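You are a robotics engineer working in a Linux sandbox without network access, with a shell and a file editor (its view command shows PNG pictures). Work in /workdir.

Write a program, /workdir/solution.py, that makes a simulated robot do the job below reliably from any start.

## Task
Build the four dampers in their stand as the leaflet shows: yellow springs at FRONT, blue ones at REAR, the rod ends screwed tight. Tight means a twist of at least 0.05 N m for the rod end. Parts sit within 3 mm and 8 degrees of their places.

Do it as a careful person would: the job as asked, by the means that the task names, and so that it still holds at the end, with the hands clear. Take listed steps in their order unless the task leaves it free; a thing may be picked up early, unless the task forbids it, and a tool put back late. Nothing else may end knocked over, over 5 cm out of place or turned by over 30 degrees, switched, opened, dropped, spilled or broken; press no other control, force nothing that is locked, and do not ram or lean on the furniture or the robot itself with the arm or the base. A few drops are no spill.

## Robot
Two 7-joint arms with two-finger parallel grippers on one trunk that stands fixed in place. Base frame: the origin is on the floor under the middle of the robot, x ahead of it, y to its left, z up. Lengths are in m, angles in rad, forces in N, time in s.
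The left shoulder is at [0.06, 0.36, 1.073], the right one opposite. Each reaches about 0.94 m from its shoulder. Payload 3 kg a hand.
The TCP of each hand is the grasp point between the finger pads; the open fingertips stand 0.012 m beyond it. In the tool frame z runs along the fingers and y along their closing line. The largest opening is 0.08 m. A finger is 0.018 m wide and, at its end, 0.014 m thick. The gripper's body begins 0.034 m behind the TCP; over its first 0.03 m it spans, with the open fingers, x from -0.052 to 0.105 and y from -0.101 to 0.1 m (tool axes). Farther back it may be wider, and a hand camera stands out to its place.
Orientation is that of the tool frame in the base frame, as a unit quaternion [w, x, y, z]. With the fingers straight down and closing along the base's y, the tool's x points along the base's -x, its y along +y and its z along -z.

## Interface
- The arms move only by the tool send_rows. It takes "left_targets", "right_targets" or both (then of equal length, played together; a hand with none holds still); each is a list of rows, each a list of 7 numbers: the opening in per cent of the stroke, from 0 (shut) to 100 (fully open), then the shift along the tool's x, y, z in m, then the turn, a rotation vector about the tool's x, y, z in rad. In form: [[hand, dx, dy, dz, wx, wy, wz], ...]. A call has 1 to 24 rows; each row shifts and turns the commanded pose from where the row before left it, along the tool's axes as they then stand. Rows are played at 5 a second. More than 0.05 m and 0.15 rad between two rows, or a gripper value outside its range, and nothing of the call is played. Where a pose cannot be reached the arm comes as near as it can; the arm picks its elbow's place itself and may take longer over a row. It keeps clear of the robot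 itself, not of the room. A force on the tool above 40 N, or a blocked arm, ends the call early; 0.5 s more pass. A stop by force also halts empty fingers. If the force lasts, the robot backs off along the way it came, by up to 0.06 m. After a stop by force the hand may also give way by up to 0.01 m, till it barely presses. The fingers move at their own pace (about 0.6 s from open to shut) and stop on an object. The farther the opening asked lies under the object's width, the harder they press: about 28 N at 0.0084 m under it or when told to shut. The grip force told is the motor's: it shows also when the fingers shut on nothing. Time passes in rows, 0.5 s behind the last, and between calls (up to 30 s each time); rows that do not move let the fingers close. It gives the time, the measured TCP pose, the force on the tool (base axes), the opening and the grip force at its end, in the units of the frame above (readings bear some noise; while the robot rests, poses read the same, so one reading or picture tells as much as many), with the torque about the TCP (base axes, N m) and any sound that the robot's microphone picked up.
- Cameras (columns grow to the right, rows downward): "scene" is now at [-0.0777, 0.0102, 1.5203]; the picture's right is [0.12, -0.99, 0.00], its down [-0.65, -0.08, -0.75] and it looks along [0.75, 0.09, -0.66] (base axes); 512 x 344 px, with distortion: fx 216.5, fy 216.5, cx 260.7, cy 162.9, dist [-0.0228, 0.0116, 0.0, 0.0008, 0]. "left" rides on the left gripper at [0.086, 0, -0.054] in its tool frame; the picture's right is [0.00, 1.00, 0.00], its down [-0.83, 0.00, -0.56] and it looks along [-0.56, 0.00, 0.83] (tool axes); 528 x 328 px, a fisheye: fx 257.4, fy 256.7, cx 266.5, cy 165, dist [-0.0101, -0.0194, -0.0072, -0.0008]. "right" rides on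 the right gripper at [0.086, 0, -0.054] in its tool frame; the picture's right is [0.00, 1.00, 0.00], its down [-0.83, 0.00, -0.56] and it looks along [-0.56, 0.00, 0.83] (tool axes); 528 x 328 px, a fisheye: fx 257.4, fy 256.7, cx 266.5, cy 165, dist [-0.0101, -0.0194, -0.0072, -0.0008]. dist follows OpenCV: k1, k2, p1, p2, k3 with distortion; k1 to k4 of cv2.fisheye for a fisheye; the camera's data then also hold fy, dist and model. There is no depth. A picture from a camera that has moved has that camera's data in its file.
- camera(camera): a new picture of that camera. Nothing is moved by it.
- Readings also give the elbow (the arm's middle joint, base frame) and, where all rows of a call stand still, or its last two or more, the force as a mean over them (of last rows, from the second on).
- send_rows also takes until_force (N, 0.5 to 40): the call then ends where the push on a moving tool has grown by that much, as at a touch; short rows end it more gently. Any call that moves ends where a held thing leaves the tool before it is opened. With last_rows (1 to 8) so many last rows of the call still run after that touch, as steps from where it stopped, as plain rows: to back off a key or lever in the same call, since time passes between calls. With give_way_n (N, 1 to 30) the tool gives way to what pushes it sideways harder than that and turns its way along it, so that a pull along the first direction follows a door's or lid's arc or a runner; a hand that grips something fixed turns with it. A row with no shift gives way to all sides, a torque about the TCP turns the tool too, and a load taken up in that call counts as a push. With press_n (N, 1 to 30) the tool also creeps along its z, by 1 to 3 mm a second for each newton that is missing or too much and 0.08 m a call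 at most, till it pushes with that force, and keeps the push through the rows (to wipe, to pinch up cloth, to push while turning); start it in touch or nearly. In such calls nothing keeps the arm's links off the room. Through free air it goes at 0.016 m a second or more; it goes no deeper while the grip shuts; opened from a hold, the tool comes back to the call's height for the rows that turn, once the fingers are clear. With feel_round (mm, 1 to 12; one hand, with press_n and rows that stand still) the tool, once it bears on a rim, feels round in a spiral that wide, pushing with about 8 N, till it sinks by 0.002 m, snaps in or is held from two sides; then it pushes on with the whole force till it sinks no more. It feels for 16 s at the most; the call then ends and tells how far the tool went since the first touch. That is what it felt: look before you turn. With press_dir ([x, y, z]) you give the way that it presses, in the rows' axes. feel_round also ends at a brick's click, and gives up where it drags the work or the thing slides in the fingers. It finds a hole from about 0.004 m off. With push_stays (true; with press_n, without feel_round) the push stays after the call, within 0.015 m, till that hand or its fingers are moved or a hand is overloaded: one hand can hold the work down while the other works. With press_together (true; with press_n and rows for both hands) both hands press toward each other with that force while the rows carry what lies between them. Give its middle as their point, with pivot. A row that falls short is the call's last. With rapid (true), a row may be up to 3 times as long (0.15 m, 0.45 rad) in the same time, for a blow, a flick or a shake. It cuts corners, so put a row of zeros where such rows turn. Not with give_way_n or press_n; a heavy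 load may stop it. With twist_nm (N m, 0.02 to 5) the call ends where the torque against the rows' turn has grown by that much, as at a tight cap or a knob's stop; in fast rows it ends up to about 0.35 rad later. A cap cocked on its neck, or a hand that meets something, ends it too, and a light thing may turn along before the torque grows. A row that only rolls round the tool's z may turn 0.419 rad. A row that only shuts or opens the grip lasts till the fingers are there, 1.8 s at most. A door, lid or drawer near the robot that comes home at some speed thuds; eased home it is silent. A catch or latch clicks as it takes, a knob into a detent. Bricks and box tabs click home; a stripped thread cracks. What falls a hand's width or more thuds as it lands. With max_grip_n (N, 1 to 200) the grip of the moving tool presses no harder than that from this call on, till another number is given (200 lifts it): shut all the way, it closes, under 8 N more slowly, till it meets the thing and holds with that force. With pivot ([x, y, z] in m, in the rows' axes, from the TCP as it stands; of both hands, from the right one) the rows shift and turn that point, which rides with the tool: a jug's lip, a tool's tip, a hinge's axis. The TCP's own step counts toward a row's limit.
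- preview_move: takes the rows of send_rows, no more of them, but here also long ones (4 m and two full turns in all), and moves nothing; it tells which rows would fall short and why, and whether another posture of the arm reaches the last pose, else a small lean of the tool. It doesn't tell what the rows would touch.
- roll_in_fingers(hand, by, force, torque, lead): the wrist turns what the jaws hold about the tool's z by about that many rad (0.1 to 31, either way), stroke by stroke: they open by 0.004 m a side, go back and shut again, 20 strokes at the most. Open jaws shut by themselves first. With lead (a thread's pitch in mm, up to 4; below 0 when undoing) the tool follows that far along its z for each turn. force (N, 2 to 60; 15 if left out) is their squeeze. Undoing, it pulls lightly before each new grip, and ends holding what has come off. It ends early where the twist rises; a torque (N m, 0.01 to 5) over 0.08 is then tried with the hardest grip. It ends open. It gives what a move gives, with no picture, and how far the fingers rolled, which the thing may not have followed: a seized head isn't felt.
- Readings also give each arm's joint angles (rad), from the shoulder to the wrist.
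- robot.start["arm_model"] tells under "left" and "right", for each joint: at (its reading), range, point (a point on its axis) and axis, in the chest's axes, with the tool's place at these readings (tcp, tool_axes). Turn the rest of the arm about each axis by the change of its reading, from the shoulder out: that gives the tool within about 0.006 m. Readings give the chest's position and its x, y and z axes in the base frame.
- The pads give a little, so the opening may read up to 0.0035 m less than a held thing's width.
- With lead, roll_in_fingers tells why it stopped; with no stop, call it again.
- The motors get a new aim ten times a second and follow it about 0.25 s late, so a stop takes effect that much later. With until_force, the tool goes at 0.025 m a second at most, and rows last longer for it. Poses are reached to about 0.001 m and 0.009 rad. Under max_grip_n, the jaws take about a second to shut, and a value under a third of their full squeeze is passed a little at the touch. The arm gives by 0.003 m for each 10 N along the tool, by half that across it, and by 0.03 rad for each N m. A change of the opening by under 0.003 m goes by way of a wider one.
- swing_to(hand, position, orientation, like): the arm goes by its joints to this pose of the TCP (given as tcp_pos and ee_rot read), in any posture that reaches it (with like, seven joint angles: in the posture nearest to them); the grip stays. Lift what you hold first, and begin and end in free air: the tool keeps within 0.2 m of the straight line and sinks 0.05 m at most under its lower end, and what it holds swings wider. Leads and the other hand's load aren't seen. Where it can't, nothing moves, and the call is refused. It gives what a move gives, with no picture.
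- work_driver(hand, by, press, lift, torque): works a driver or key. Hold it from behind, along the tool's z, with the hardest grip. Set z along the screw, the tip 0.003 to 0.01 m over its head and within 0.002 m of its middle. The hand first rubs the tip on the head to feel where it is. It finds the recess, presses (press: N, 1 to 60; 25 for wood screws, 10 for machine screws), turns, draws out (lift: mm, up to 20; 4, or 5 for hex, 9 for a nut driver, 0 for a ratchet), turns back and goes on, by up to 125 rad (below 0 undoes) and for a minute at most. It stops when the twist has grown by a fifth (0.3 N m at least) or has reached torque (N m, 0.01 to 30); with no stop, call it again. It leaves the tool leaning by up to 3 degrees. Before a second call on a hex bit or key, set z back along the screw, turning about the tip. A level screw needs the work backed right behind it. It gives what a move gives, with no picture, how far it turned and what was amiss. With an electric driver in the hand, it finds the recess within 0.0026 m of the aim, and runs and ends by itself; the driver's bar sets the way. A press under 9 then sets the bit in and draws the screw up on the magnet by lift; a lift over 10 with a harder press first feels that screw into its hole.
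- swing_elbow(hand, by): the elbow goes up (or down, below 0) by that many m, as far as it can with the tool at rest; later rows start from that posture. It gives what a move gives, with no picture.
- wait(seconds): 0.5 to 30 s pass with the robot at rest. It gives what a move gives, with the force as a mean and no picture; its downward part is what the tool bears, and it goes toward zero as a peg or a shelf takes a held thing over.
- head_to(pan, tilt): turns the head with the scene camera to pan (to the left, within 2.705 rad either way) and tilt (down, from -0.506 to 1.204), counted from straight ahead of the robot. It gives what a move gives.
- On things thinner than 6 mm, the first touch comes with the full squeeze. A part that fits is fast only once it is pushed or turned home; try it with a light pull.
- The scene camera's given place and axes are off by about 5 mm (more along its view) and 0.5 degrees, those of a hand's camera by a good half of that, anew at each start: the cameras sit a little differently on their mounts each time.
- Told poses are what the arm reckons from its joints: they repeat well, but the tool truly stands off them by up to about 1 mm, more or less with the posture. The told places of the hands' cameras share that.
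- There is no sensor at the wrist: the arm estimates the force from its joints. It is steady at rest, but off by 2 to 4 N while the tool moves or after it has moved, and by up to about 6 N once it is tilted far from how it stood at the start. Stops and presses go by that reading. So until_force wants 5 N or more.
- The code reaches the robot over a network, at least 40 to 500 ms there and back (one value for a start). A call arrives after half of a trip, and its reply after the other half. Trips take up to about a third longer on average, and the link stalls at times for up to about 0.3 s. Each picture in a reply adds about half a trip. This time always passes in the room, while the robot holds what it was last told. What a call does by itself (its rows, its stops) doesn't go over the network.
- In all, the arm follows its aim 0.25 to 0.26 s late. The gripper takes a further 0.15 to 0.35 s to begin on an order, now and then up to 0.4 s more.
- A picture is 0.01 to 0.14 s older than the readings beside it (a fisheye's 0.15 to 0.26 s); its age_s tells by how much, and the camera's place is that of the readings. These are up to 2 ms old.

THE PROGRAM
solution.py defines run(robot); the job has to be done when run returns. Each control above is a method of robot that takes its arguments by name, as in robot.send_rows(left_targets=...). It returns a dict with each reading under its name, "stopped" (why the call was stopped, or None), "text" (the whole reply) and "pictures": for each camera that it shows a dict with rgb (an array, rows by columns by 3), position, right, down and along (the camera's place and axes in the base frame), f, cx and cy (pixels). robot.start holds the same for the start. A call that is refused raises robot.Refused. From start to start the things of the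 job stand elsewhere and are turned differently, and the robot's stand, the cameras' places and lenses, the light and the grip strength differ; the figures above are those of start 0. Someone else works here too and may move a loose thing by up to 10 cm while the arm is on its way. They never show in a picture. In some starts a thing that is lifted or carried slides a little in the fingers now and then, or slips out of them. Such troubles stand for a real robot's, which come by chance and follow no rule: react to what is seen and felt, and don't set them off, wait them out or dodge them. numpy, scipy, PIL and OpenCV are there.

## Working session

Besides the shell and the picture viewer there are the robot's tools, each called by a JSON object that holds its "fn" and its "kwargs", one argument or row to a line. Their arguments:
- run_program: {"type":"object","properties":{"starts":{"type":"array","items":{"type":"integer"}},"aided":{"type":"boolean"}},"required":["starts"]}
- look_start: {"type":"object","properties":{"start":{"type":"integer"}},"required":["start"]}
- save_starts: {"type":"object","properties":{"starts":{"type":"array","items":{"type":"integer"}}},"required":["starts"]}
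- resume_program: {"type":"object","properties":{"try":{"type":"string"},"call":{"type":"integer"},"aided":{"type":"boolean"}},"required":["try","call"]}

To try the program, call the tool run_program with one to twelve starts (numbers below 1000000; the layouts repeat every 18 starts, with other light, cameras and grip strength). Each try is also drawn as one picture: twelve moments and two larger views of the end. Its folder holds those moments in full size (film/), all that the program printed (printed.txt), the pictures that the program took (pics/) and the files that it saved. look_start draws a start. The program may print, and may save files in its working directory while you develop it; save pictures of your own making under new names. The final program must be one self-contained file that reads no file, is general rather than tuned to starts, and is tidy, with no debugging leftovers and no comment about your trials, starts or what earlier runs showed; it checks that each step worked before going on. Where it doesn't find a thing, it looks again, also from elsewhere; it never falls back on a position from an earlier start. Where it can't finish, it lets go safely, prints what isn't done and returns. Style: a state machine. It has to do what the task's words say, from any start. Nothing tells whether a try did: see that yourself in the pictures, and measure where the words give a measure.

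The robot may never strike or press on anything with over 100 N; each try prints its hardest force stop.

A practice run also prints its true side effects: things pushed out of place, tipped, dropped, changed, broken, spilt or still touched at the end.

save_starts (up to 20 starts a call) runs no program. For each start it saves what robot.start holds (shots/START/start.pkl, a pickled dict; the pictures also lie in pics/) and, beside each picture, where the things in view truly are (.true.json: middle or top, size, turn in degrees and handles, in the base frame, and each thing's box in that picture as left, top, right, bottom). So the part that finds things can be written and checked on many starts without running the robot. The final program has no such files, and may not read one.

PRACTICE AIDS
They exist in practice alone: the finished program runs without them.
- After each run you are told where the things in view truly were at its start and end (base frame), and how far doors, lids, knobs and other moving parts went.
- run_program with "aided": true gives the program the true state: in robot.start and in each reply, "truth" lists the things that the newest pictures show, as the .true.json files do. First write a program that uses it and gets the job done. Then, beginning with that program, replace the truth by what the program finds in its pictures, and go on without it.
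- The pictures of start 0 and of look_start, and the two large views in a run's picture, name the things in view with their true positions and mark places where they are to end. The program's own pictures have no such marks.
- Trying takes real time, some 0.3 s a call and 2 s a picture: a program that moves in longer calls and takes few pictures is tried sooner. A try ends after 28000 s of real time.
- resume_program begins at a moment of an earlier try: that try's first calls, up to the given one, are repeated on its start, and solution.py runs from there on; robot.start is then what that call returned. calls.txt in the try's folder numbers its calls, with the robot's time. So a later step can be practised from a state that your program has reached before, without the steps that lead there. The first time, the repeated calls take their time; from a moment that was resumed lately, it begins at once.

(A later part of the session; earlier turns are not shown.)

```bash
cd /workdir && cat src/p2.py
```

```text
# ---------------------------------------------------------------- the parts

class Part:
    """A part of some kind with its foot at a place. Its z runs from foot to top, its y across the flats."""

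    def __init__(self, kind, foot, axes=np.eye(3), shape=None):
        self.kind, self.foot, self.axes, self.match = kind, foot, axes, 0.0
        self.shape = np.array(shape or KINDS[kind].shape) * [MM, MM, MM, 1, 1]
        self.length = max(z + (half if axis == 2 else radius) for z, radius, half, axis, _ in self.shape)

    def posed(self, foot, axes=None, match=0.0):
        """The same part elsewhere."""
        part = copy(self)
        part.foot, part.axes, part.match = foot, self.axes if axes is None else axes, match
        return part

    def turned(self, rotation, height=0.0):
        """The same part, turned about the point at this height on its axis."""
        return self.posed(self.at(height) - height * rotation @ self.axes[:, 2], rotation @ self.axes)

    def hull(self):
        """Points all over the part."""
        ring = np.array([heading(angle) for angle in middles(0, 2 * np.pi, 8)]) @ self.axes.T
        return np.concatenate([self.at(z + rise) + radius * ring for z, radius, half, axis, _ in self.shape
                               for rise in np.linspace(-1, 1, 2 + int(half / 0.004)) * (half if axis == 2 else radius)])

    def at(self, height):
        return self.foot + height * self.axes[:, 2]

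    def lean(self):
        return np.arccos(np.clip(self.axes[2, 2], -1, 1))

    def lies(self):
        return self.lean() > 0.8

    def spins(self, count, sweep=2 * np.pi):
        """The part at count turns about its own axis."""
        return [self.turned(turn(self.axes[:, 2] * sweep * k / count)) for k in range(count)]

    def yaw(self):
        return np.arctan2(self.axes[1, 0], self.axes[0, 0])

    def crossed(self, points, eye, beyond=False):
        """For each cylinder, whether it meets the lines of sight before the points, or beyond them."""
        start, ray = (points - self.foot) @ self.axes, (eye - points) @ self.axes * (-1 if beyond else 1) + 1e-12
        hits = []
        for z, radius, half, axis, _ in self.shape:
            axis, place = int(axis), start - z * UP
            flat, course = np.delete(place, axis, 1), np.delete(ray, axis, 1)
            speed = (course ** 2).sum(1)
            nearest = -(flat * course).sum(1) / speed
            chord = np.sqrt(np.maximum(nearest ** 2 - ((flat ** 2).sum(1) - radius ** 2) / speed, 0))
            middle, span = -place[:, axis] / ray[:, axis], np.abs(half / ray[:, axis])
            hits.append(np.maximum(np.maximum(nearest - chord, middle - span), 0)
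                        < np.minimum(nearest + chord, middle + span))
        return np.array(hits)

    def outline(self, eye, step=0.0015):
        """Points, tangents, outward directions and colours along the outline as seen from eye."""
        pieces = []
        for z, radius, half, axis, colour in self.shape:
            centre, along = self.at(z), self.axes[:, int(axis)]
            height = (eye - centre) @ along
            toward = eye - centre - height * along
            graze = np.arccos(min(radius / np.linalg.norm(toward), 1))
            plane = unit(np.array([toward, np.cross(along, toward)]))
            for sign in (-1, 1):
                rise = middles(-half, half, 2 * half / step)[:, None] * along
                out = np.array([np.cos(graze), sign * np.sin(graze)]) @ plane
                pieces.append(np.broadcast_arrays(centre + radius * out + rise, along, out, colour))
                far = sign * height > half and colour != WHITE_WALL
                arc = (graze, 2 * np.pi - graze) if far else (-graze, graze)
                angles = middles(*arc, (arc[1] - arc[0]) * radius / step)
                out = np.c_[np.cos(angles), np.sin(angles)] @ plane
                pieces.append(np.broadcast_arrays(centre + radius * out + sign * half * along,
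                                                  np.cross(along, out), out + sign * along, colour))
        points, tangents, outward, colours = np.concatenate(pieces, 1)
        beside = points + 0.0003 * outward
        alike = (self.shape[:, 4:] == colours[:, 0]) & (colours[:, 0] != WHITE_WALL)
        shown = ~(self.crossed(beside, eye) | self.crossed(beside, eye, beyond=True) & alike).any(0)
        return points[shown], tangents[shown], outward[shown], colours[shown, 0].astype(int)


def outline_match(views, part, shifts, probe=1.8):
    """For each shift of the part, how much of its outline the views show within probe pixels, from 0 to 1."""
    total, seen = np.zeros(len(shifts)), 0.0
    for view in views:
        points, tangents, outward, colours = part.outline(view.place, 0.0025)
        pixel, normal = view.edge_pixels(points, tangents, outward)
        middle = part.at(part.length / 2)
        pixels = pixel[:, None] + view.project(middle + shifts) - view.project(middle)
        inner, outer = (view.sample(pixels + side * normal[:, None], colours) for side in (-probe, probe))
        coils = np.isin(colours, (YELLOW, BLUE))
        for side in (inner, outer) if coils.any() else ():
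            side[coils] = cv2.dilate(side[coils], np.ones((3, 1)))
        contrast = np.tanh((inner - outer) / 0.15)
        contrast[colours == METAL] **= 2
        shown = view.sees(points)
        total += shown @ contrast / len(points)
        seen += shown.mean()
    return total / max(seen, min(0.6 * len(views), 1.5))


def best_match(views, parts, shifts, probe=1.8):
    """The best of these parts at the best of these shifts."""
    matches = np.array([outline_match(views, part, shifts, probe) for part in parts])
    which, where = np.unravel_index(matches.argmax(), matches.shape)
    return parts[which].posed(parts[which].foot + shifts[where], match=matches.max())


def fit_part(views, part, spread, frame=np.eye(3), pivot=0.0):
    """Fits a part to edges. spread says how far it may shift and turn in frame, about a height on its axis."""
    centre = part.at(pivot)

    def moved(x, points):
        return centre + frame @ x[:3] + (points - centre) @ turn(frame @ x[3:]).T

    def misses(x):
        return np.concatenate([((view.project(moved(x, points)) - pixel) * normal).sum(1) * weight
                               for view, points, pixel, normal, weight in edges]) / 2

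    x, found = np.zeros(6), part
    for reach in (4, 3, 2, 1.5):
        edges = []
        for view in views:
            outline = found.outline(view.place)
            points = part.foot + (outline[0] - found.foot) @ found.axes @ part.axes.T
            edges.append((view, points, *view.find_edges(*outline, reach)))
        x = improve(misses, x, np.zeros(6), np.maximum(spread, 1e-6), reach / 8)
        found = part.posed(moved(x, part.foot), turn(frame @ x[3:]) @ part.axes)
    found.match = outline_match(views, found, np.zeros((1, 3)))[0]
    return found


def shifts_within(half, step, frame=np.eye(3)):
    """A grid of shifts that fills a box."""
    ticks = [np.arange(-round(h / step), round(h / step) + 1) * step for h in half]
    return np.stack(np.meshgrid(*ticks, indexing="ij"), -1).reshape(-1, 3) @ frame.T


def resting_poses(kind, floor, leans):
    """The ways in which a part can rest on a level floor with these leans."""
    poses = []
    for lean in leans:
        part = Part(kind, np.zeros(3), turn([lean, 0, 0]))
        if lean:
            part.foot[2] = -part.hull()[:, 2].min()
        sweep, count = (2 * np.pi, 16 + 330 * part.length) if lean else (np.pi, 3 if kind == "rod end" else 1)
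        poses += [part.posed(part.foot + UP * floor, turn(UP * yaw) @ part.axes) for yaw in middles(0, sweep, count)]
    return poses


def spot_parts(views, poses, centre, half):
    """Searches a patch of table for parts that rest like one of the poses. Gives them, the clearest first."""
    height, radius, _, _, colour = poses[0].shape[0]
    grid = table_grid(np.r_[centre[:2], poses[0].at(height)[2]], half, GRID_STEP)
    strength = cv2.dilate(blobs(views, grid, int(colour), max(2 * radius, 0.013)), np.ones((TILE, TILE)))
    tiles = (slice(TILE // 2, None, TILE),) * 2
    found = []
    for spot in grid[tiles][strength[tiles] > 0.15]:
        guesses = [pose.posed(pose.foot + (spot - pose.at(height)) * [1, 1, 0]) for pose in poses]
        guess = best_match(views, guesses, shifts_within(np.array([1, 1, 0]) * TILE * GRID_STEP / 2, 0.0013))
        if guess.match > 0.65 * KINDS[guess.kind].match:
            found.append(fit_part(views, guess, np.array([0.003, 0.003, 0.0007, 0.005, 0.005, 0.3]), pivot=height))
    found.sort(key=lambda part: -part.match)
    return [part for k, part in enumerate(found)
            if all(np.linalg.norm(part.at(height) - other.at(height)) > 0.02 for other in found[:k])]


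def measure_stray(views, guess):
    """Measures a part that was spotted outside its tray, from closer views."""
    middle = guess.length / 2
    tips = (-0.3, -0.15, 0, 0.15, 0.3) if guess.lies() else (0,)
    poses = [guess.turned(turn(UP * yaw) @ turn(guess.axes[:, 0] * tip), middle)
             for yaw in np.arange(-0.3, 0.31, 0.1) for tip in tips]
    poses += [pose.turned(turn(UP * np.pi), middle) for pose in poses]
    part = best_match(views, poses, shifts_within((0.008, 0.008, 0.007), 0.001) + UP * 0.003)
    tip = 0.1 if guess.lies() else 0.005
    part = fit_part(views, part, np.array([0.002, 0.002, 0.002, tip, tip, 0.1]), pivot=middle)
    return best_match(views, part.spins(18, np.pi), np.zeros((1, 3)))


def find_on_damper(views, seat, hinge):
    """Looks for a part on a damper that may lean about a hinge, from its seat up to where it goes on."""
    entry, middle = KINDS[seat.kind].entry, seat.length / 2
    poses = [pose.turned(turn(lean), hinge[2] - seat.foot[2]) for lean in shifts_within((0.35, 0.35, 0), 0.07)
             for pose in seat.spins(3 if seat.kind == "rod end" else 1, np.pi)]
    part = best_match(views, poses, shifts_within((0.0036, 0.0036, entry / 2 + 0.005), 0.0012) + UP * entry / 2)
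    return fit_part(views, part, np.array([0.002, 0.002, 0.002, 0.03, 0.03, 0.1]), pivot=middle)


def tray_row(parts):
    """Those of the parts that stand in one row of a tray, turned along it."""
    parts = [part for part in parts if part.match > KINDS[part.kind].match]
    rows = [parts[:1]]
    for first, last in combinations(parts, 2):
        step = TRAY_PITCH * unit(last.foot - first.foot)
        count = round(np.linalg.norm(last.foot - first.foot) / TRAY_PITCH)
        if count <= 3:
            rows.append([part for k in range(count + 1) for part in parts
                         if np.linalg.norm(part.foot - first.foot - k * step) < 0.004])
    row = max(rows, key=lambda members: sum(part.match for part in members))
    if len(row) < 2:
        return row
    along = row[-1].foot - row[0].foot
    return [part.posed(part.foot, turn(UP * np.arctan2(along[1], along[0]))) for part in row]
```

```bash
cd /workdir && cat src/p3.py
```

```text
# ---------------------------------------------------------------- the arms

class Trouble(Exception):
    """A step did not work."""


def carry_height(axes):
    """How high a hand has to travel; tipped forward, its camera hangs lower."""
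    return CARRY_HEIGHT + max(-0.1 * axes[2, 0] - 0.05, 0)


class Arm:
    """One arm. Rows count from the commanded pose, so that pose is tracked here as aim and axes."""

    def __init__(self, robot, hand):
        self.robot, self.hand, self.reply = robot, hand, robot.start
        self.aim, self.axes = self.pose()
        self.opening = min(self.width(), STROKE)
        self.shoulder = np.add(robot.start["chest position"], [0.06, 0.36 * SIDE[hand], 0.0])
        self.mount = np.zeros(6)

    def read(self, name):
        return self.reply[f"{self.hand}_{name}"]

    def pose(self):
        return np.array(self.read("tcp_pos")), Rotation.from_quat(np.roll(self.read("ee_rot"), -1)).as_matrix()

    def width(self):
        return self.read("gripper_width")

    def holds(self, kind):
        return self.opening + 0.001 < self.width() < KINDS[kind].jaws[1] + 0.0045 and self.read("grasp_force") > 3

    def look(self):
        return View(self.robot.camera(camera=self.hand)["pictures"][self.hand], self.mount, self.width())

    def azimuth(self, place):
        return np.arctan2(place[1] - self.shoulder[1], place[0] - self.shoulder[0])

    def slack(self, place, axes):
        """How much of the arm's length is to spare at this pose."""
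        wrist = (place - self.shoulder) @ axes - [0.0, 0.0, 0.207]
        return 0.7194 - np.hypot(np.hypot(*wrist[:2]) - 0.088, wrist[2])

    def yaw_of(self, place, axes):
        """The yaw of these tool axes, counted within the wrist's range."""
        middle = self.azimuth(place) - WRIST_MIDDLE * SIDE[self.hand]
        return middle + wrap(np.arctan2(-axes[0, 1], axes[1, 1]) - middle)

    def play(self, rows, **options):
        """Plays rows of shift and turn; tells whether they ran to their end."""
        for first in range(0, len(rows), 24):
            batch = np.round(rows[first:first + 24], 4)
            targets = [[float(100 * self.opening / STROKE), *row] for row in batch.tolist()]
            self.reply = self.robot.send_rows(**{f"{self.hand}_targets": targets}, **options)
            if self.reply["stopped"]:
                self.aim, self.axes = self.pose()
                return False
            for row in batch:
                self.aim, self.axes = self.aim + self.axes @ row[:3], self.axes @ turn(row[3:])
        return True

    def push(self, place, axes=None, step=0.002, swing=0.05, **options):
        """Aims straight at a pose, whatever the hand touches; tells whether nothing stopped it."""
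        axes = self.axes if axes is None else axes
        shift = place - self.aim
        yaw = self.yaw_of(place, axes) - self.yaw_of(self.aim, self.axes)
        spin = turn_vector((turn(UP * yaw) @ self.axes).T @ axes)
        count = int(max(np.linalg.norm(shift) / step, np.linalg.norm(spin + yaw * self.axes[2]) / swing)) + 1
        way = [turn(UP * yaw * share) @ self.axes @ turn(spin * share) for share in np.linspace(0, 1, count + 1)]
        rows = [np.r_[shift @ now / count, turn_vector(now.T @ then)] for now, then in zip(way, way[1:])]
        return self.play(rows + [np.zeros(6)], **options)

    def move(self, place, axes=None, step=0.035, swing=0.12, **options):
        """Goes straight to a pose through free air and checks that it got there."""
        axes = self.axes if axes is None else axes
        for _ in range(2):
            if self.push(place, axes, step, swing, **options) or "held thing" not in self.reply["stopped"]:
                break
        reached, reached_axes = self.pose()
        twisted = turn_vector(self.axes.T @ reached_axes)
        if np.linalg.norm(reached - place) > 0.005 or np.linalg.norm(twisted) > 0.05:
            raise Trouble(f"the {self.hand} hand did not get to {np.round(place, 3)}")
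        # The arm follows in small steps: only a miss beyond these is wholly an error of the tracking.
        self.aim = reached - 0.7 * np.clip(reached - self.aim, -0.0007, 0.0007)
        self.axes = reached_axes @ turn(-0.7 * np.clip(twisted, -0.006, 0.006))

    def settle(self, place, axes=None, step=0.01):
        """Moves to a pose as exactly as the arm can."""
        for _ in range(3):
            self.move(place, axes, step)
            if np.abs(self.pose()[0] - place).max() < 0.0006:
                break

    def rise(self):
        if self.aim[2] < carry_height(self.axes) - 0.005:
            self.move(np.r_[self.aim[:2], carry_height(self.axes)], step=0.012)

    def travel(self, place, axes):
        """Goes to a pose over the top of everything on the bench."""
        self.rise()
        self.move(np.r_[place[:2], max(place[2], carry_height(axes))], axes)
        if place[2] < carry_height(axes):
            self.move(place, axes, step=0.015)

    def lower(self, place):
        """Lowers what is held until it rests, about at this place. Tells how much higher that is."""
        for depth in (0.001, 0.002, 0.003, 0.004, 0.005):
            free = self.push(place - UP * depth, step=0.004, until_force=14)
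            if not free or self.pose()[0][2] - self.aim[2] > 0.0016:
                break
        return self.pose()[0][2] - place[2]

    def roll(self, angle):
        """Turns the tool about its z; tells how far it got."""
        before, count = self.yaw_of(self.aim, self.axes), int(abs(angle) / 0.25) + 1
        self.play([[0, 0, 0, 0, 0, angle / count]] * count)
        return before - self.yaw_of(self.aim, self.axes)

    def set_jaws(self, opening):
        self.opening = opening
        for _ in range(2):
            if self.play([np.zeros(6)] * 8):
                break

    def set_gap(self, gap):
        """Sets the jaws like a spanner. Jaws that stop short of their order would clamp at the first touch."""
        for attempt in range(8):
            self.set_jaws(gap + 0.006 + 0.001 * attempt)
            self.set_jaws(gap + 0.0003 * (attempt % 3))
            if gap - 0.0006 < self.width() < self.opening:
                break

    def twist(self):
        """The torque on an eye that prises the jaws apart."""
        width = min(self.width(), EYE_DIAGONAL)
        lever = np.sqrt(EYE_DIAGONAL ** 2 - width ** 2) + 0.2 * width
        return self.read("grasp_force") * lever if width > self.opening else 0.0


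# ---------------------------------------------------------------- planning a grasp

class Grasp(namedtuple("Grasp", "cost part goal place axes")):
    """Takes a part to a goal. place and axes are the hand's pose in the part's own frame."""

    def hand_at(self, part):
        return part.foot + part.axes @ self.place, part.axes @ self.axes


def clearance(place, axes, opening, points):
    """The least distance between the hand at this pose and the points or the bench."""
    half = opening / 2
    boxes = np.array([  # in the tool frame: x from, to; |y| from, to; z from, to
        [-0.022, 0.022, 0, 0.102, -0.1, -0.034], [-0.052, -0.028, 0, 0.016, -0.083, -0.043],
        [0.07, 0.105, 0, 0.022, -0.08, -0.046], [0, 0.09, 0, 0.015, -0.11, -0.065],
        [-0.05, 0.05, 0, 0.05, -0.27, -0.1], [-0.012, 0.012, half, half + 0.026, -0.034, -0.018],
        [-0.011, 0.011, half, half + 0.02, -0.018, -0.01], [-0.009, 0.009, half, half + 0.014, -0.01, 0.012]])
    up = np.array([axes[2, 0], -abs(axes[2, 1]), axes[2, 2]])
    lowest = place[2] + np.minimum(boxes[:, ::2] * up, boxes[:, 1::2] * up).sum(1).min()
    local = (points - place) @ axes
    local[:, 1] = np.abs(local[:, 1])
    gaps = np.maximum(boxes[:, None, ::2] - local, local - boxes[:, None, 1::2])
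    distances = np.linalg.norm(np.maximum(gaps, 0), axis=-1) + np.minimum(gaps.max(-1), 0)
    return distances.min(initial=lowest - BENCH_MIDDLE[2] + 0.003)


def pose_cost(arm, place, axes, opening, obstacles):
    """How bad a pose of the hand is."""
    slack = min(arm.slack(place, axes), arm.slack(np.r_[place[:2], CARRY_HEIGHT], axes))
    yaw, azimuth = arm.yaw_of(place, axes), arm.azimuth(place)
    tilt, sideways = np.arccos(np.clip(-axes[2, 2], -1, 1)), abs(axes[:, 2] @ heading(azimuth + np.pi / 2))
    if slack < 0.012 or tilt > 1.25 or abs(yaw - azimuth + WRIST_MIDDLE * SIDE[arm.hand]) > 2.65 - sideways:
        return np.inf
    gap = clearance(place, axes, opening, obstacles[np.abs(obstacles - place).max(1) < 0.25])
    return (max(0.005 - gap, 0) * 1000 + max(0.001 - gap, 0) * 20000 + max(0.025 - slack, 0) * 100
            + 0.3 * abs(yaw) + tilt + tilt ** 2 + 8 * sideways ** 2)


def hand_poses(part):
    """The poses in which a hand can hold a part."""
    height = KINDS[part.kind].grip
    if not part.lies():
        for pitch in np.arange(0, 0.51, 0.1):
            for spin in np.linspace(0, 2 * np.pi, 2 if part.kind == "rod end" else 36, endpoint=False):
                yield part.at(height - 0.012 + fingertip_depth(pitch)), part.axes @ tool_axes(spin, pitch)
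        return
    place, floor = part.at(height - 0.006), part.hull()[:, 2].min()
    for yaw in np.arctan2(part.axes[1, 2], part.axes[0, 2]) + np.array([0, np.pi]):
        for pitch in np.arange(-0.9 if part.length > 0.03 else -0.5, 0.41, 0.1):
            lowest = max(floor, BENCH_MIDDLE[2]) + 0.0015 + fingertip_depth(pitch)
            for lift in (0, 0.005) if part.length > 0.03 else (0,):
                yield np.r_[place[:2], max(place[2], lowest) + lift], tool_axes(yaw, pitch)


def fingertip_depth(pitch):
    return 0.012 * np.cos(pitch) + 0.009 * abs(np.sin(pitch))


def plan_grasp(arm, part, goals, obstacles):
    """The best way to hold a part so that the hand has room both where it is and at one of the goals."""
    known = {}

    def cost(place, axes):
        key = tuple(np.round(np.r_[place, axes.ravel()], 3))
        if key not in known:
            known[key] = pose_cost(arm, place, axes, KINDS[part.kind].jaws[0], obstacles)
        return known[key]

    best = Grasp(np.inf, part, None, None, None)
    for place, axes in hand_poses(part):
        offset = (place - part.foot) @ part.axes
        grasp = Grasp(cost(place, axes) + 300 * np.hypot(*offset[:2]), part, None, offset, part.axes.T @ axes)
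        for goal in goals if grasp.cost < best.cost else ():
            total = grasp.cost + cost(*grasp.hand_at(goal))
            if total < best.cost:
                best = grasp._replace(cost=total, goal=goal)
    return best
```

```bash
cd /workdir && cat src/p4.py
```

```text
# ---------------------------------------------------------------- the job

class Job:
    """The state machine. Each state is a method that gives the next state."""

    def __init__(self, robot):
        self.robot = robot
        self.arms = {hand: Arm(robot, hand) for hand in HANDS}
        self.arm = self.arms["left"]
        self.stand = {}  # the stand's x, y, z and yaw, as each arm sees them
        self.step = STEPS[0]
        self.done = set()
        self.setbacks = Counter()
        self.stock = []  # the parts seen on the bench
        self.pegs = []  # where parts have stood in trays
        self.grasp = None
        self.after_pick = None  # the state that takes over the picked part
        self.held = None  # the part between the fingers, in the tool frame
        self.eye = None  # the rod end that is being screwed down

    def run(self):
        state = self.find_stand
        while state:
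            try:
                state = state()
            except (Trouble, self.robot.Refused) as trouble:
                print(f"{state.__name__}: {trouble}")
                if state == self.finish:
                    break
                self.setbacks[self.step] += 1
                state = self.recover if self.setbacks[self.step] < PATIENCE + 4 else self.finish
        for what, socket in STEPS:
            if (what, socket) not in self.done:
                print(f"Not done: {what} of damper {socket + 1}, counted from FRONT.")
        if len(self.done) == len(STEPS):
            print("All four dampers are built and tight.")

    # ------------------------------------------------------------ what is where

    def seat(self, kind, socket, view=None):
        """A part where it belongs. A view ties that place to the arm's present posture."""
        stand = self.stand[self.arm.hand]
        if view:
            seen, _, share = fit_stand([view], stand, STAND_ONLY)
            stand = seen if share > 0.45 else stand
        axes = turn(UP * (stand[3] + np.pi / 2))
        return Part(kind, stand[:3] + axes @ [(1.5 - socket) * SOCKET_PITCH, 0, KINDS[kind].seat], axes)

    def built(self, socket):
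        """The kinds in a socket, from the bottom up."""
        return [kind for kind in KINDS if (kind, socket) in self.done]

    def obstacles(self, part):
        """Points of all that the hand must miss while it brings this part to the step's socket."""
        stand = self.stand[self.arm.hand]
        plate = shifts_within(PLATE_HALF * [1, 1, 0], 0.0104, turn(UP * stand[3])) - 2 * BLOCK_HALF[2] * UP
        leaflet = BENCH_MIDDLE + [BENCH_HALF[0] + 0.01, 0, 0.15] + shifts_within((0, 0.22, 0.15), 0.02)
        points = [stand[:3] + plate, leaflet]
        points += [other.hull() for other in self.stock if other is not part]
        points += [peg + shifts_within((0.02, 0.02, 0), 0.01) for peg in self.pegs
                   if part.lies() or np.linalg.norm(peg - part.foot) > 0.15]
        for socket in range(4):
            points.append(self.seat("body", socket).at(-KINDS["body"].seat) + shifts_within((0.013, 0.013, 0), 0.013))
            points += [self.seat(kind, socket).hull() for kind in self.built(socket) if socket != self.step[1]]
        return np.concatenate(points)

    def hand_for(self, place):
        """The arm that reaches a place more easily."""
        return max(HANDS, key=lambda hand: self.arms[hand].slack(place, tool_axes()))

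    # ------------------------------------------------------------ looking

    def survey(self):
        """Pictures of this arm's half of the bench, from other places after each setback."""
        side, attempt, views = SIDE[self.arm.hand], self.setbacks[self.step], []
        self.arm.rise()
        self.arm.opening = STROKE
        for ahead, aside, yaw in ((-0.155, 0.36, 0.0), (-0.04, 0.26, -0.3), (-0.12, 0.1, 0.0)):
            place = BENCH_MIDDLE + [ahead, aside * side, 0.24] + 0.04 * min(attempt, 1) * heading(2.4 * attempt)
            self.arm.travel(place, tool_axes(yaw * side + 0.4 * np.sin(2 * attempt), 0.05))
            views.append(self.arm.look())
        return views

    def spot(self, views, kind, floor, leans):
        middle = BENCH_MIDDLE + [0, 0.45 * BENCH_HALF[1] * SIDE[self.arm.hand], 0]
        return spot_parts(views, resting_poses(kind, floor, leans), middle, BENCH_HALF * [1, 0.55])

    def take_stock(self, hand):
        """Notes the parts in the trays on one side of the bench. Gives the views."""
        self.use(hand)
        views = self.survey()
        self.stock = [part for part in self.stock if KINDS[part.kind].hand != hand]
        for kind in KINDS:
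            if KINDS[kind].hand == hand and any(step[0] == kind and step not in self.done for step in STEPS):
                self.stock += tray_row(self.spot(views, kind, self.stand[hand][2] + KINDS[kind].tray, [0]))
        pegs = [np.r_[part.foot[:2], BENCH_MIDDLE[2] + TRAY_HEIGHT] for part in self.stock]
        self.pegs += [peg for peg in pegs if all(np.linalg.norm(peg - other) > 0.01 for other in self.pegs)]
        return views

    def look_round(self, place):
        """Pictures of a place from three sides."""
        arm, views = self.arm, []
        arm.rise()
        arm.opening = STROKE
        for yaw in arm.azimuth(place) + np.array([-0.9, 0, 0.9]) + 0.3 * np.sin(2 * self.setbacks[self.step]):
            spot, axes = np.r_[place[:2], CARRY_HEIGHT] - 0.015 * heading(yaw), tool_axes(yaw, 0.1)
            arm.travel(spot - heading(arm.azimuth(spot)) * max(0.02 - arm.slack(spot, axes), 0), axes)
            views.append(arm.look())
        return views

    def next_seat(self, kind, socket, view):
        """Where a part goes on the damper as it stands in this view, which has to be about upright."""
        seat, below = self.seat(kind, socket, view), self.built(socket)[:3]
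        if not below:
            return seat
        top = Part(below[-1], seat.at(KINDS[below[-1]].seat - KINDS[kind].seat), seat.axes)
        if view.sees(top.hull()).mean() < 0.7:
            return seat
        found = best_match([view], [top], shifts_within((0.002, 0.002, 0), 0.0005))
        if found.match < 0.35:
            raise Trouble("the damper does not stand upright")
        if top.kind != "cup":
            return seat
        found = fit_part([view], found, np.array([0.001, 0.001, 0.0002, 0.01, 0.01, 0.0]))
        return seat.posed(seat.foot + 0.7 * (found.foot - top.foot) * [1, 1, 0])

    def measure_held(self, view):
        """Finds how the part sits in the fingers: it may have slid or tipped."""
        part, (place, axes) = self.in_hand(), self.arm.pose()
        frame = turn(UP * self.arm.yaw_of(place, axes))
        pivot = (place - part.foot) @ part.axes[:, 2]
        if part.kind == "cup":
            part = Part("cup", part.foot, part.axes, HELD_CUP)
        found = best_match([view], [part], shifts_within((0.0015, 0.001, 0.0005), 0.0005, frame))
        tips = np.arange(-12, 13) * 0.025 if part.length > 0.03 else [0]
        slid = best_match([view], [part.turned(turn(frame[:, 1] * tip), pivot) for tip in tips],
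                          shifts_within((0, 0.001, 0.014), 0.0005, frame) - UP * 0.01)
        if slid.match > found.match + 0.1:
            found = fit_part([view], slid, np.array([0.0003, 0.0005, 0.002, 0.01, 0.02, 0.0]), frame, pivot)
        else:
            tip = 0.0008 / max(pivot, 0.01)
            found = fit_part([view], part, np.array([0.0004, 0.0005, 0.0003, 0.01, tip, 0.0]), frame, pivot)
        if found.match > 0.35:
            self.note_held(found)

    # ------------------------------------------------------------ handling

    def park(self, arm):
        place = np.array([0.5, 0.45 * SIDE[arm.hand], 1.0])
        if np.linalg.norm(arm.aim - place) > 0.01:
            arm.travel(place, tool_axes(0, 0.1))

    def use(self, hand):
        """Gives the bench to one arm."""
        self.park(self.arms[HANDS[hand == "left"]])
        self.arm = self.arms[hand]
        return self.arm

    def in_hand(self):
        place, axes = self.arm.pose()
        return self.held.posed(place + axes @ self.held.foot, axes @ self.held.axes)

    def note_held(self, part):
        place, axes = self.arm.pose()
        self.held = part.posed((part.foot - place) @ axes, axes.T @ part.axes)

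    def check_grip(self):
        if not self.arm.holds(self.held.kind):
            raise Trouble(f"the {self.held.kind} slipped out of the fingers")

    def let_go(self):
        """Takes the load off the part, then opens."""
        self.arm.push(self.arm.pose()[0] + UP * 0.0004)
        self.arm.set_jaws(KINDS[self.held.kind].jaws[0])
        self.held = None

    def set_down(self, goal):
        axes = self.grasp.hand_at(goal)[1]
        place = goal.foot - axes @ self.held.foot
        self.arm.travel(place + UP * 0.03, axes)
        self.arm.settle(place + UP * 0.016)
        self.arm.lower(place)
        self.let_go()
        self.arm.rise()

    def lifts_damper(self, socket):
        """Tries with a light pull whether the rod end has taken the thread."""
        arm, rest = self.arm, self.arm.pose()[0]
        arm.push(rest + UP * 0.005)
        view = arm.look()
        body = self.seat("body", socket, view)
        shape = [np.add(KINDS[kind].shape[0], [(KINDS[kind].seat - KINDS["body"].seat) / MM, 0, 0, 0, 0])
                 for kind in self.built(socket)]
        found = best_match([view], [Part("body", body.foot, body.axes, shape)],
                           shifts_within((0.0005, 0.0015, 0.004), 0.0005) + UP * 0.0025)
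        if found.match < 0.3:
            raise Trouble("the damper does not stand upright")
        lifted = found.foot[2] - body.foot[2] > 0.0022
        if lifted:
            arm.lower(rest)
        return lifted

    def plan(self, part, goals):
        return plan_grasp(self.arms[self.hand_for(part.foot)], part, goals, self.obstacles(part))

    def plan_to_seat(self, part):
        """A body's lug has to meet its slot, and a spring goes on either way up."""
        goals, ways = self.seat(*self.step).spins(2 if part.kind == "body" else 36), [part]
        if "spring" in part.kind and part.lies():
            ways.append(part.turned(turn(UP * np.pi), part.length / 2))
        return min((self.plan(way, goals) for way in ways), key=lambda grasp: grasp.cost)

    def plan_to_clear_spot(self, part):
        """Plans to lay a part near the bench's edge, with its top toward the arm."""
        arm, obstacles = self.arms[self.hand_for(part.foot)], self.obstacles(part)
        drop, goals = part.hull()[:, 2].min() - BENCH_MIDDLE[2], []
        for spot in BENCH_MIDDLE + shifts_within((0.015, 0.42, 0), 0.015) - [0.13, 0, 0]:
            swing = arm.azimuth(spot) + np.pi - np.arctan2(part.axes[1, 2], part.axes[0, 2])
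            goal = part.turned(turn(UP * swing))
            goal.foot += np.r_[(spot - goal.at(KINDS[part.kind].grip))[:2], -drop]
            if self.hand_for(goal.foot) == arm.hand and cdist(goal.hull(), obstacles).min() > 0.03:
                goals.append(goal)
        return self.plan(part, goals)

    # ------------------------------------------------------------ states: finding things

    def find_stand(self):
        """Measures the stand with one arm, and with it the mount of that arm's camera."""
        arm = self.use("left" if "right" in self.stand else "right")
        guess = spot_stand(self.survey())
        if guess is None:
            raise Trouble("the stand is not seen")
        side, views = SIDE[arm.hand], []
        for yaw, pitch, back in ((0, 0.4, 0.09), (0.9, 0, 0.02), (0, -0.25, 0.02), (-1.3, 0.2, 0.05), (-2.4, 0, 0.01)):
            arm.move(guess[:3] + [-0.01, 0.02 * side, 0.135] - back * heading(yaw * side), tool_axes(yaw * side, pitch))
            views.append(arm.look())
        stand, mount, share = fit_stand(views, guess, STAND_AND_MOUNT)
        if share < 0.72:
            raise Trouble("the stand is not seen clearly")
        self.stand[arm.hand], arm.mount = stand, mount
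        self.setbacks.clear()
        return self.next_step if len(self.stand) == 2 else self.find_stand

    def next_step(self):
        """Takes the stages in their order. Within a stage, a step that keeps failing waits for the others."""
        given_up = [socket for (_, socket), count in self.setbacks.items() if count >= PATIENCE]
        for stage in STAGES:
            steps = [step for step in stage if step not in self.done and step[1] not in given_up]
            if steps:
                self.step = min(steps, key=lambda step: self.setbacks[step] > 3)
                return {"tightening": self.find_eye, "inspection": self.inspect}.get(self.step[0], self.find_part)
        return self.finish

    def find_part(self):
        kind = self.step[0]
        if not any(part.kind == kind for part in self.stock):
            self.take_stock(KINDS[kind].hand)
        grasps = [self.plan_to_seat(part) for part in self.stock if part.kind == kind]
        if not grasps or self.setbacks[self.step] % 3 == 2:
            return self.find_stray
        self.grasp, self.after_pick = min(grasps, key=lambda grasp: grasp.cost), self.carry_part
        return self.pick_part

    def find_stray(self):
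        """Searches the whole bench for a part that has fallen or been moved."""
        kind, own = self.step[0], KINDS[self.step[0]].hand
        for hand in sorted(HANDS, key=lambda hand: hand != own):
            views = self.take_stock(hand)
            guesses = [guess for floor in (0, TRAY_HEIGHT - 0.002)
                       for guess in self.spot(views, kind, BENCH_MIDDLE[2] + floor, KINDS[kind].fallen)]
            for guess in sorted(guesses, key=lambda part: -part.match)[:3]:
                part = measure_stray(self.look_round(guess.at(guess.length / 2)), guess)
                if part.match > KINDS[kind].match:
                    self.stock = [other for other in self.stock if np.linalg.norm(other.foot - part.foot) > 0.015]
                    self.grasp, self.after_pick = self.plan_to_seat(part), self.carry_part
                    if part.lies():
                        detour = self.plan_to_clear_spot(part)
                        if detour.cost + DETOUR_COST < self.grasp.cost:
                            self.grasp, self.after_pick = detour, self.lay_aside
                    return self.pick_part
        raise Trouble(f"no {kind} is seen")

    # ------------------------------------------------------------ states: putting a part on

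    def pick_part(self):
        part = self.grasp.part
        if self.grasp.cost > WORST_COST:
            raise Trouble(f"there is no room to take the {part.kind}")
        arm, kind = self.use(self.hand_for(part.foot)), KINDS[part.kind]
        self.stock = [other for other in self.stock if other is not part]
        place, axes = self.grasp.hand_at(part)
        above = UP * 0.04 if part.lies() else part.at(part.length + 0.03) - place
        arm.rise()
        arm.opening = kind.jaws[0]
        arm.travel(place + above, axes)
        views = [arm.look()]
        part = best_match(views, [part], shifts_within((0.004, 0.004, 0), 0.0005))
        spread = np.array([0.002, 0.002, 0.0002, 0.002, 0.002, 0.05 * part.lies()])
        part = fit_part(views, part, spread, pivot=part.length / 2)
        if part.match < kind.match - 0.08:
            raise Trouble(f"the {part.kind} is no longer where it was")
        self.grasp = self.grasp._replace(part=part)
        place, axes = self.grasp.hand_at(part)
        arm.move(place + 0.7 * above, axes)
        arm.move(place, step=0.005, until_force=15)
        arm.settle(place)
        arm.set_jaws(kind.jaws[2])
        if not arm.holds(part.kind):
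            raise Trouble(f"the fingers did not get the {part.kind}")
        self.note_held(part)
        return self.after_pick

    def carry_part(self):
        arm, axes = self.arm, self.grasp.hand_at(self.grasp.goal)[1]
        arm.move(arm.aim + UP * 0.03, step=0.008)
        self.check_grip()
        arm.travel(self.seat(*self.step).at(KINDS[self.step[0]].entry + 0.03) - axes @ self.held.foot, axes)
        self.check_grip()
        return self.insert_part

    def insert_part(self):
        """Lowers the part to its seat; where it catches, looks again and tries a little to the side."""
        arm, (kind, socket) = self.arm, self.step
        entry, axes = KINDS[kind].entry, arm.axes
        nudges = [(0, 0, 0), (0, 0, 0), (1, 0, 0), (-1, 0, 0), (0, 1, 0), (0, -1, 0), (2, 0, 0), (-2, 0, 0)]
        if kind == "body":
            nudges[2:2] = [(0, 0, 1), (0, 0, -1)]
            nudges += [(0, 0, twist) for twist in (2, -2, 3, -3, 4, -4)]
        for ahead, aside, twist in nudges:
            view = arm.look()
            self.measure_held(view)
            if self.in_hand().lean() > 0.06:
                axes = tipped(axes @ self.held.axes[:, 2]).T @ axes
            turned = turn(UP * 0.14 * twist) @ axes
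            place = (self.next_seat(kind, socket, view).foot - turned @ self.held.foot
                     + turn(UP * arm.yaw_of(arm.aim, axes)) @ [ahead, aside, 0] * 0.0013)
            arm.settle(place + UP * (entry + 0.005), turned)
            high = arm.lower(place)
            self.check_grip()
            if high < 0.003 and (kind != "rod end" or self.lifts_damper(socket)):
                self.let_go()
                return self.check_part
            arm.move(place + UP * (max(entry, high) + 0.02), step=0.005)
        raise Trouble(f"the {kind} does not go in")

    def check_part(self):
        arm, (kind, socket) = self.arm, self.step
        arm.move(np.r_[arm.aim[:2], CARRY_HEIGHT - 0.035], step=0.008)
        views = [arm.look()] if arm.axes[2, 2] < -0.85 else self.look_round(arm.aim)
        seat = self.seat(kind, socket, views[-1])
        found = best_match(views, seat.spins(12 if kind == "rod end" else 1, np.pi),
                           shifts_within((0.0015, 0.0015, 0.001), 0.0005))
        if found.match < KINDS[kind].match - 0.1:
            raise Trouble(f"the {kind} is not seen in its place")
        self.done.add(self.step)
        return self.next_step

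    # ------------------------------------------------------------ states: screwing a rod end down

    def measure_eye(self):
        """Looks at the step's rod end with the nearer arm. Gives it and how far it is screwed down."""
        place = self.seat("rod end", self.step[1]).foot
        self.use(self.hand_for(place))
        views = self.look_round(place)
        seat = self.seat("rod end", self.step[1], views[1])
        eye = best_match(views, seat.spins(24, np.pi), shifts_within((0.0015, 0.0015, 0.003), 0.0005) - UP * 0.002)
        eye = fit_part(views, eye, np.array([0.0005, 0.0005, 0.001, 0.005, 0.005, 0.1]))
        if eye.match < 0.5:
            raise Trouble("the rod end is not seen on its rod")
        return eye, seat.foot[2] - eye.foot[2]

    def find_eye(self):
        self.eye, _ = self.measure_eye()
        self.arm.set_gap(RUNNING_GAP)
        return self.run_down

    def run_down(self):
        """Turns the rod end till it is snug, with the jaws as a spanner that is lifted off between half turns."""
        arm, socket = self.arm, self.step[1]
        first = arm.azimuth(self.eye.foot) - WRIST_MIDDLE * SIDE[arm.hand] + 2.5
        yaw, sunk = self.eye.yaw(), self.seat("rod end", socket).foot[2] - self.eye.foot[2]
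        for _ in range(24):
            yaw, height = first - (first - yaw) % np.pi, 0.029 - np.clip(sunk, 0, THREAD_TRAVEL)
            arm.move(self.seat("rod end", socket).at(height + 0.014), tool_axes(yaw), swing=0.14)
            place = self.next_seat("rod end", socket, arm.look()).at(height)
            arm.settle(place + UP * 0.011)
            arm.push(place + UP * 0.005)
            if arm.pose()[0][2] - arm.aim[2] > 0.0018:
                raise Trouble("the jaws do not go over the rod end's eye")
            arm.move(place, step=0.003)
            while yaw > first - 3.55 and arm.twist() < SNUG and arm.width() < 0.0128:
                angle = arm.roll(min(0.3 if arm.twist() > 0.016 else 0.7, yaw - first + 3.6))
                yaw, sunk = yaw - angle, sunk + angle * THREAD_LEAD
            snug = arm.twist() >= SNUG or arm.width() >= 0.0128
            yaw = self.ease_off(0.35)
            if snug:
                return self.tighten
            arm.move(place + UP * 0.014, step=0.004)
        raise Trouble("the rod end does not run down")

    def ease_off(self, play):
        """Turns the jaws back till they bear no load, then to the middle of their play. Gives their yaw."""
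        arm = self.arm
        for _ in range(12):
            if arm.read("grasp_force") < 1.5:
                break
            arm.roll(-0.1)
        yaw = arm.yaw_of(arm.aim, arm.axes) + play
        arm.move(arm.aim, tool_axes(yaw))
        return yaw

    def tighten(self):
        """Turns on with narrower jaws till two readings in a row show the full twist."""
        arm, twists = self.arm, [0.0]
        last = arm.azimuth(arm.aim) - WRIST_MIDDLE * SIDE[arm.hand] - 2.55
        arm.set_gap(TIGHTENING_GAP)
        while min(twists[-2:]) < TIGHT and arm.width() < 0.0128 and arm.yaw_of(arm.aim, arm.axes) > last:
            arm.roll(0.08 if twists[-1] > 0.05 else 0.2)
            twists.append(arm.twist())
        self.ease_off(0.2)
        arm.move(arm.aim + UP * 0.014, step=0.004)
        if min(twists[-2:]) < 0.9 * TIGHT:
            raise Trouble("the rod end is not tight yet")
        self.done.add(self.step)
        return self.next_step

    def inspect(self):
        if self.measure_eye()[1] < THREAD_TRAVEL - 0.0015:
            self.done.discard(("tightening", self.step[1]))
            raise Trouble("the rod end is not all the way down")
        self.done.add(self.step)
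        return self.next_step

    # ------------------------------------------------------------ states: after a mishap

    def recover(self):
        """Frees the hand: what it still holds goes back where it came from."""
        arm = self.arm
        if self.held is not None and arm.holds(self.held.kind):
            if self.after_pick == self.straighten:
                self.let_go()
            else:
                self.set_down(self.grasp.part)
        self.held = None
        arm.set_jaws(max(arm.opening, arm.width() + 0.008, 0.02) if arm.opening < 0.03 else arm.opening)
        arm.rise()
        self.stock = [part for part in self.stock if part.kind != self.step[0]]
        return self.examine if len(self.stand) == 2 else self.find_stand

    def examine(self):
        """Finds out what the step's socket holds, whether that is seated and whether it stands upright."""
        socket = self.step[1]
        self.use(self.hand_for(self.seat("body", socket).foot))
        hinge = self.seat("body", socket).at(0.0055)
        views = self.look_round(hinge)
        kinds = [kind for kind in KINDS if (kind, socket) in STEPS][:len(self.built(socket)) + 1]
        for kind in reversed(kinds):
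            seat = self.seat(kind, socket)
            part, middle = find_on_damper(views, seat, hinge), seat.length / 2
            if part.match < KINDS[kind].match:
                self.done -= {(kind, socket), ("tightening", socket)}
                continue
            axis = part.at(middle) - hinge
            lean, high = np.arccos(unit(axis)[2]), np.linalg.norm(axis) - (seat.at(middle) - hinge)[2]
            if self.setbacks[self.step] >= PATIENCE:
                break
            if high > 0.003 + 0.015 * lean and kind == self.step[0] != "rod end":
                self.grasp, self.after_pick = self.plan_to_seat(part), self.carry_part
                return self.pick_part
            self.done.add((kind, socket))
            if lean > 0.04:
                top = self.seat(self.built(socket)[:3][-1], socket)
                leaning = find_on_damper(views, top, hinge)
                leaning = leaning.turned(tipped(axis) @ top.axes @ leaning.axes.T, top.length / 2)
                self.grasp, self.after_pick = self.plan(leaning, [top]), self.straighten
                return self.pick_part
            break
        return self.next_step

    def straighten(self):
        """Swings a leaning damper upright by its top."""
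        place, axes = self.grasp.hand_at(self.grasp.goal)
        self.arm.move(place + UP * 0.003, axes, step=0.002, swing=0.03)
        self.arm.lower(place)
        self.let_go()
        self.setbacks[self.step] += 1
        return self.examine

    def lay_aside(self):
        self.set_down(self.grasp.goal)
        self.setbacks[self.step] += 1
        return self.next_step

    def finish(self):
        if self.held is not None:
            self.recover()
        for arm in self.arms.values():
            self.park(arm)


def run(robot):
    Job(robot).run()
```

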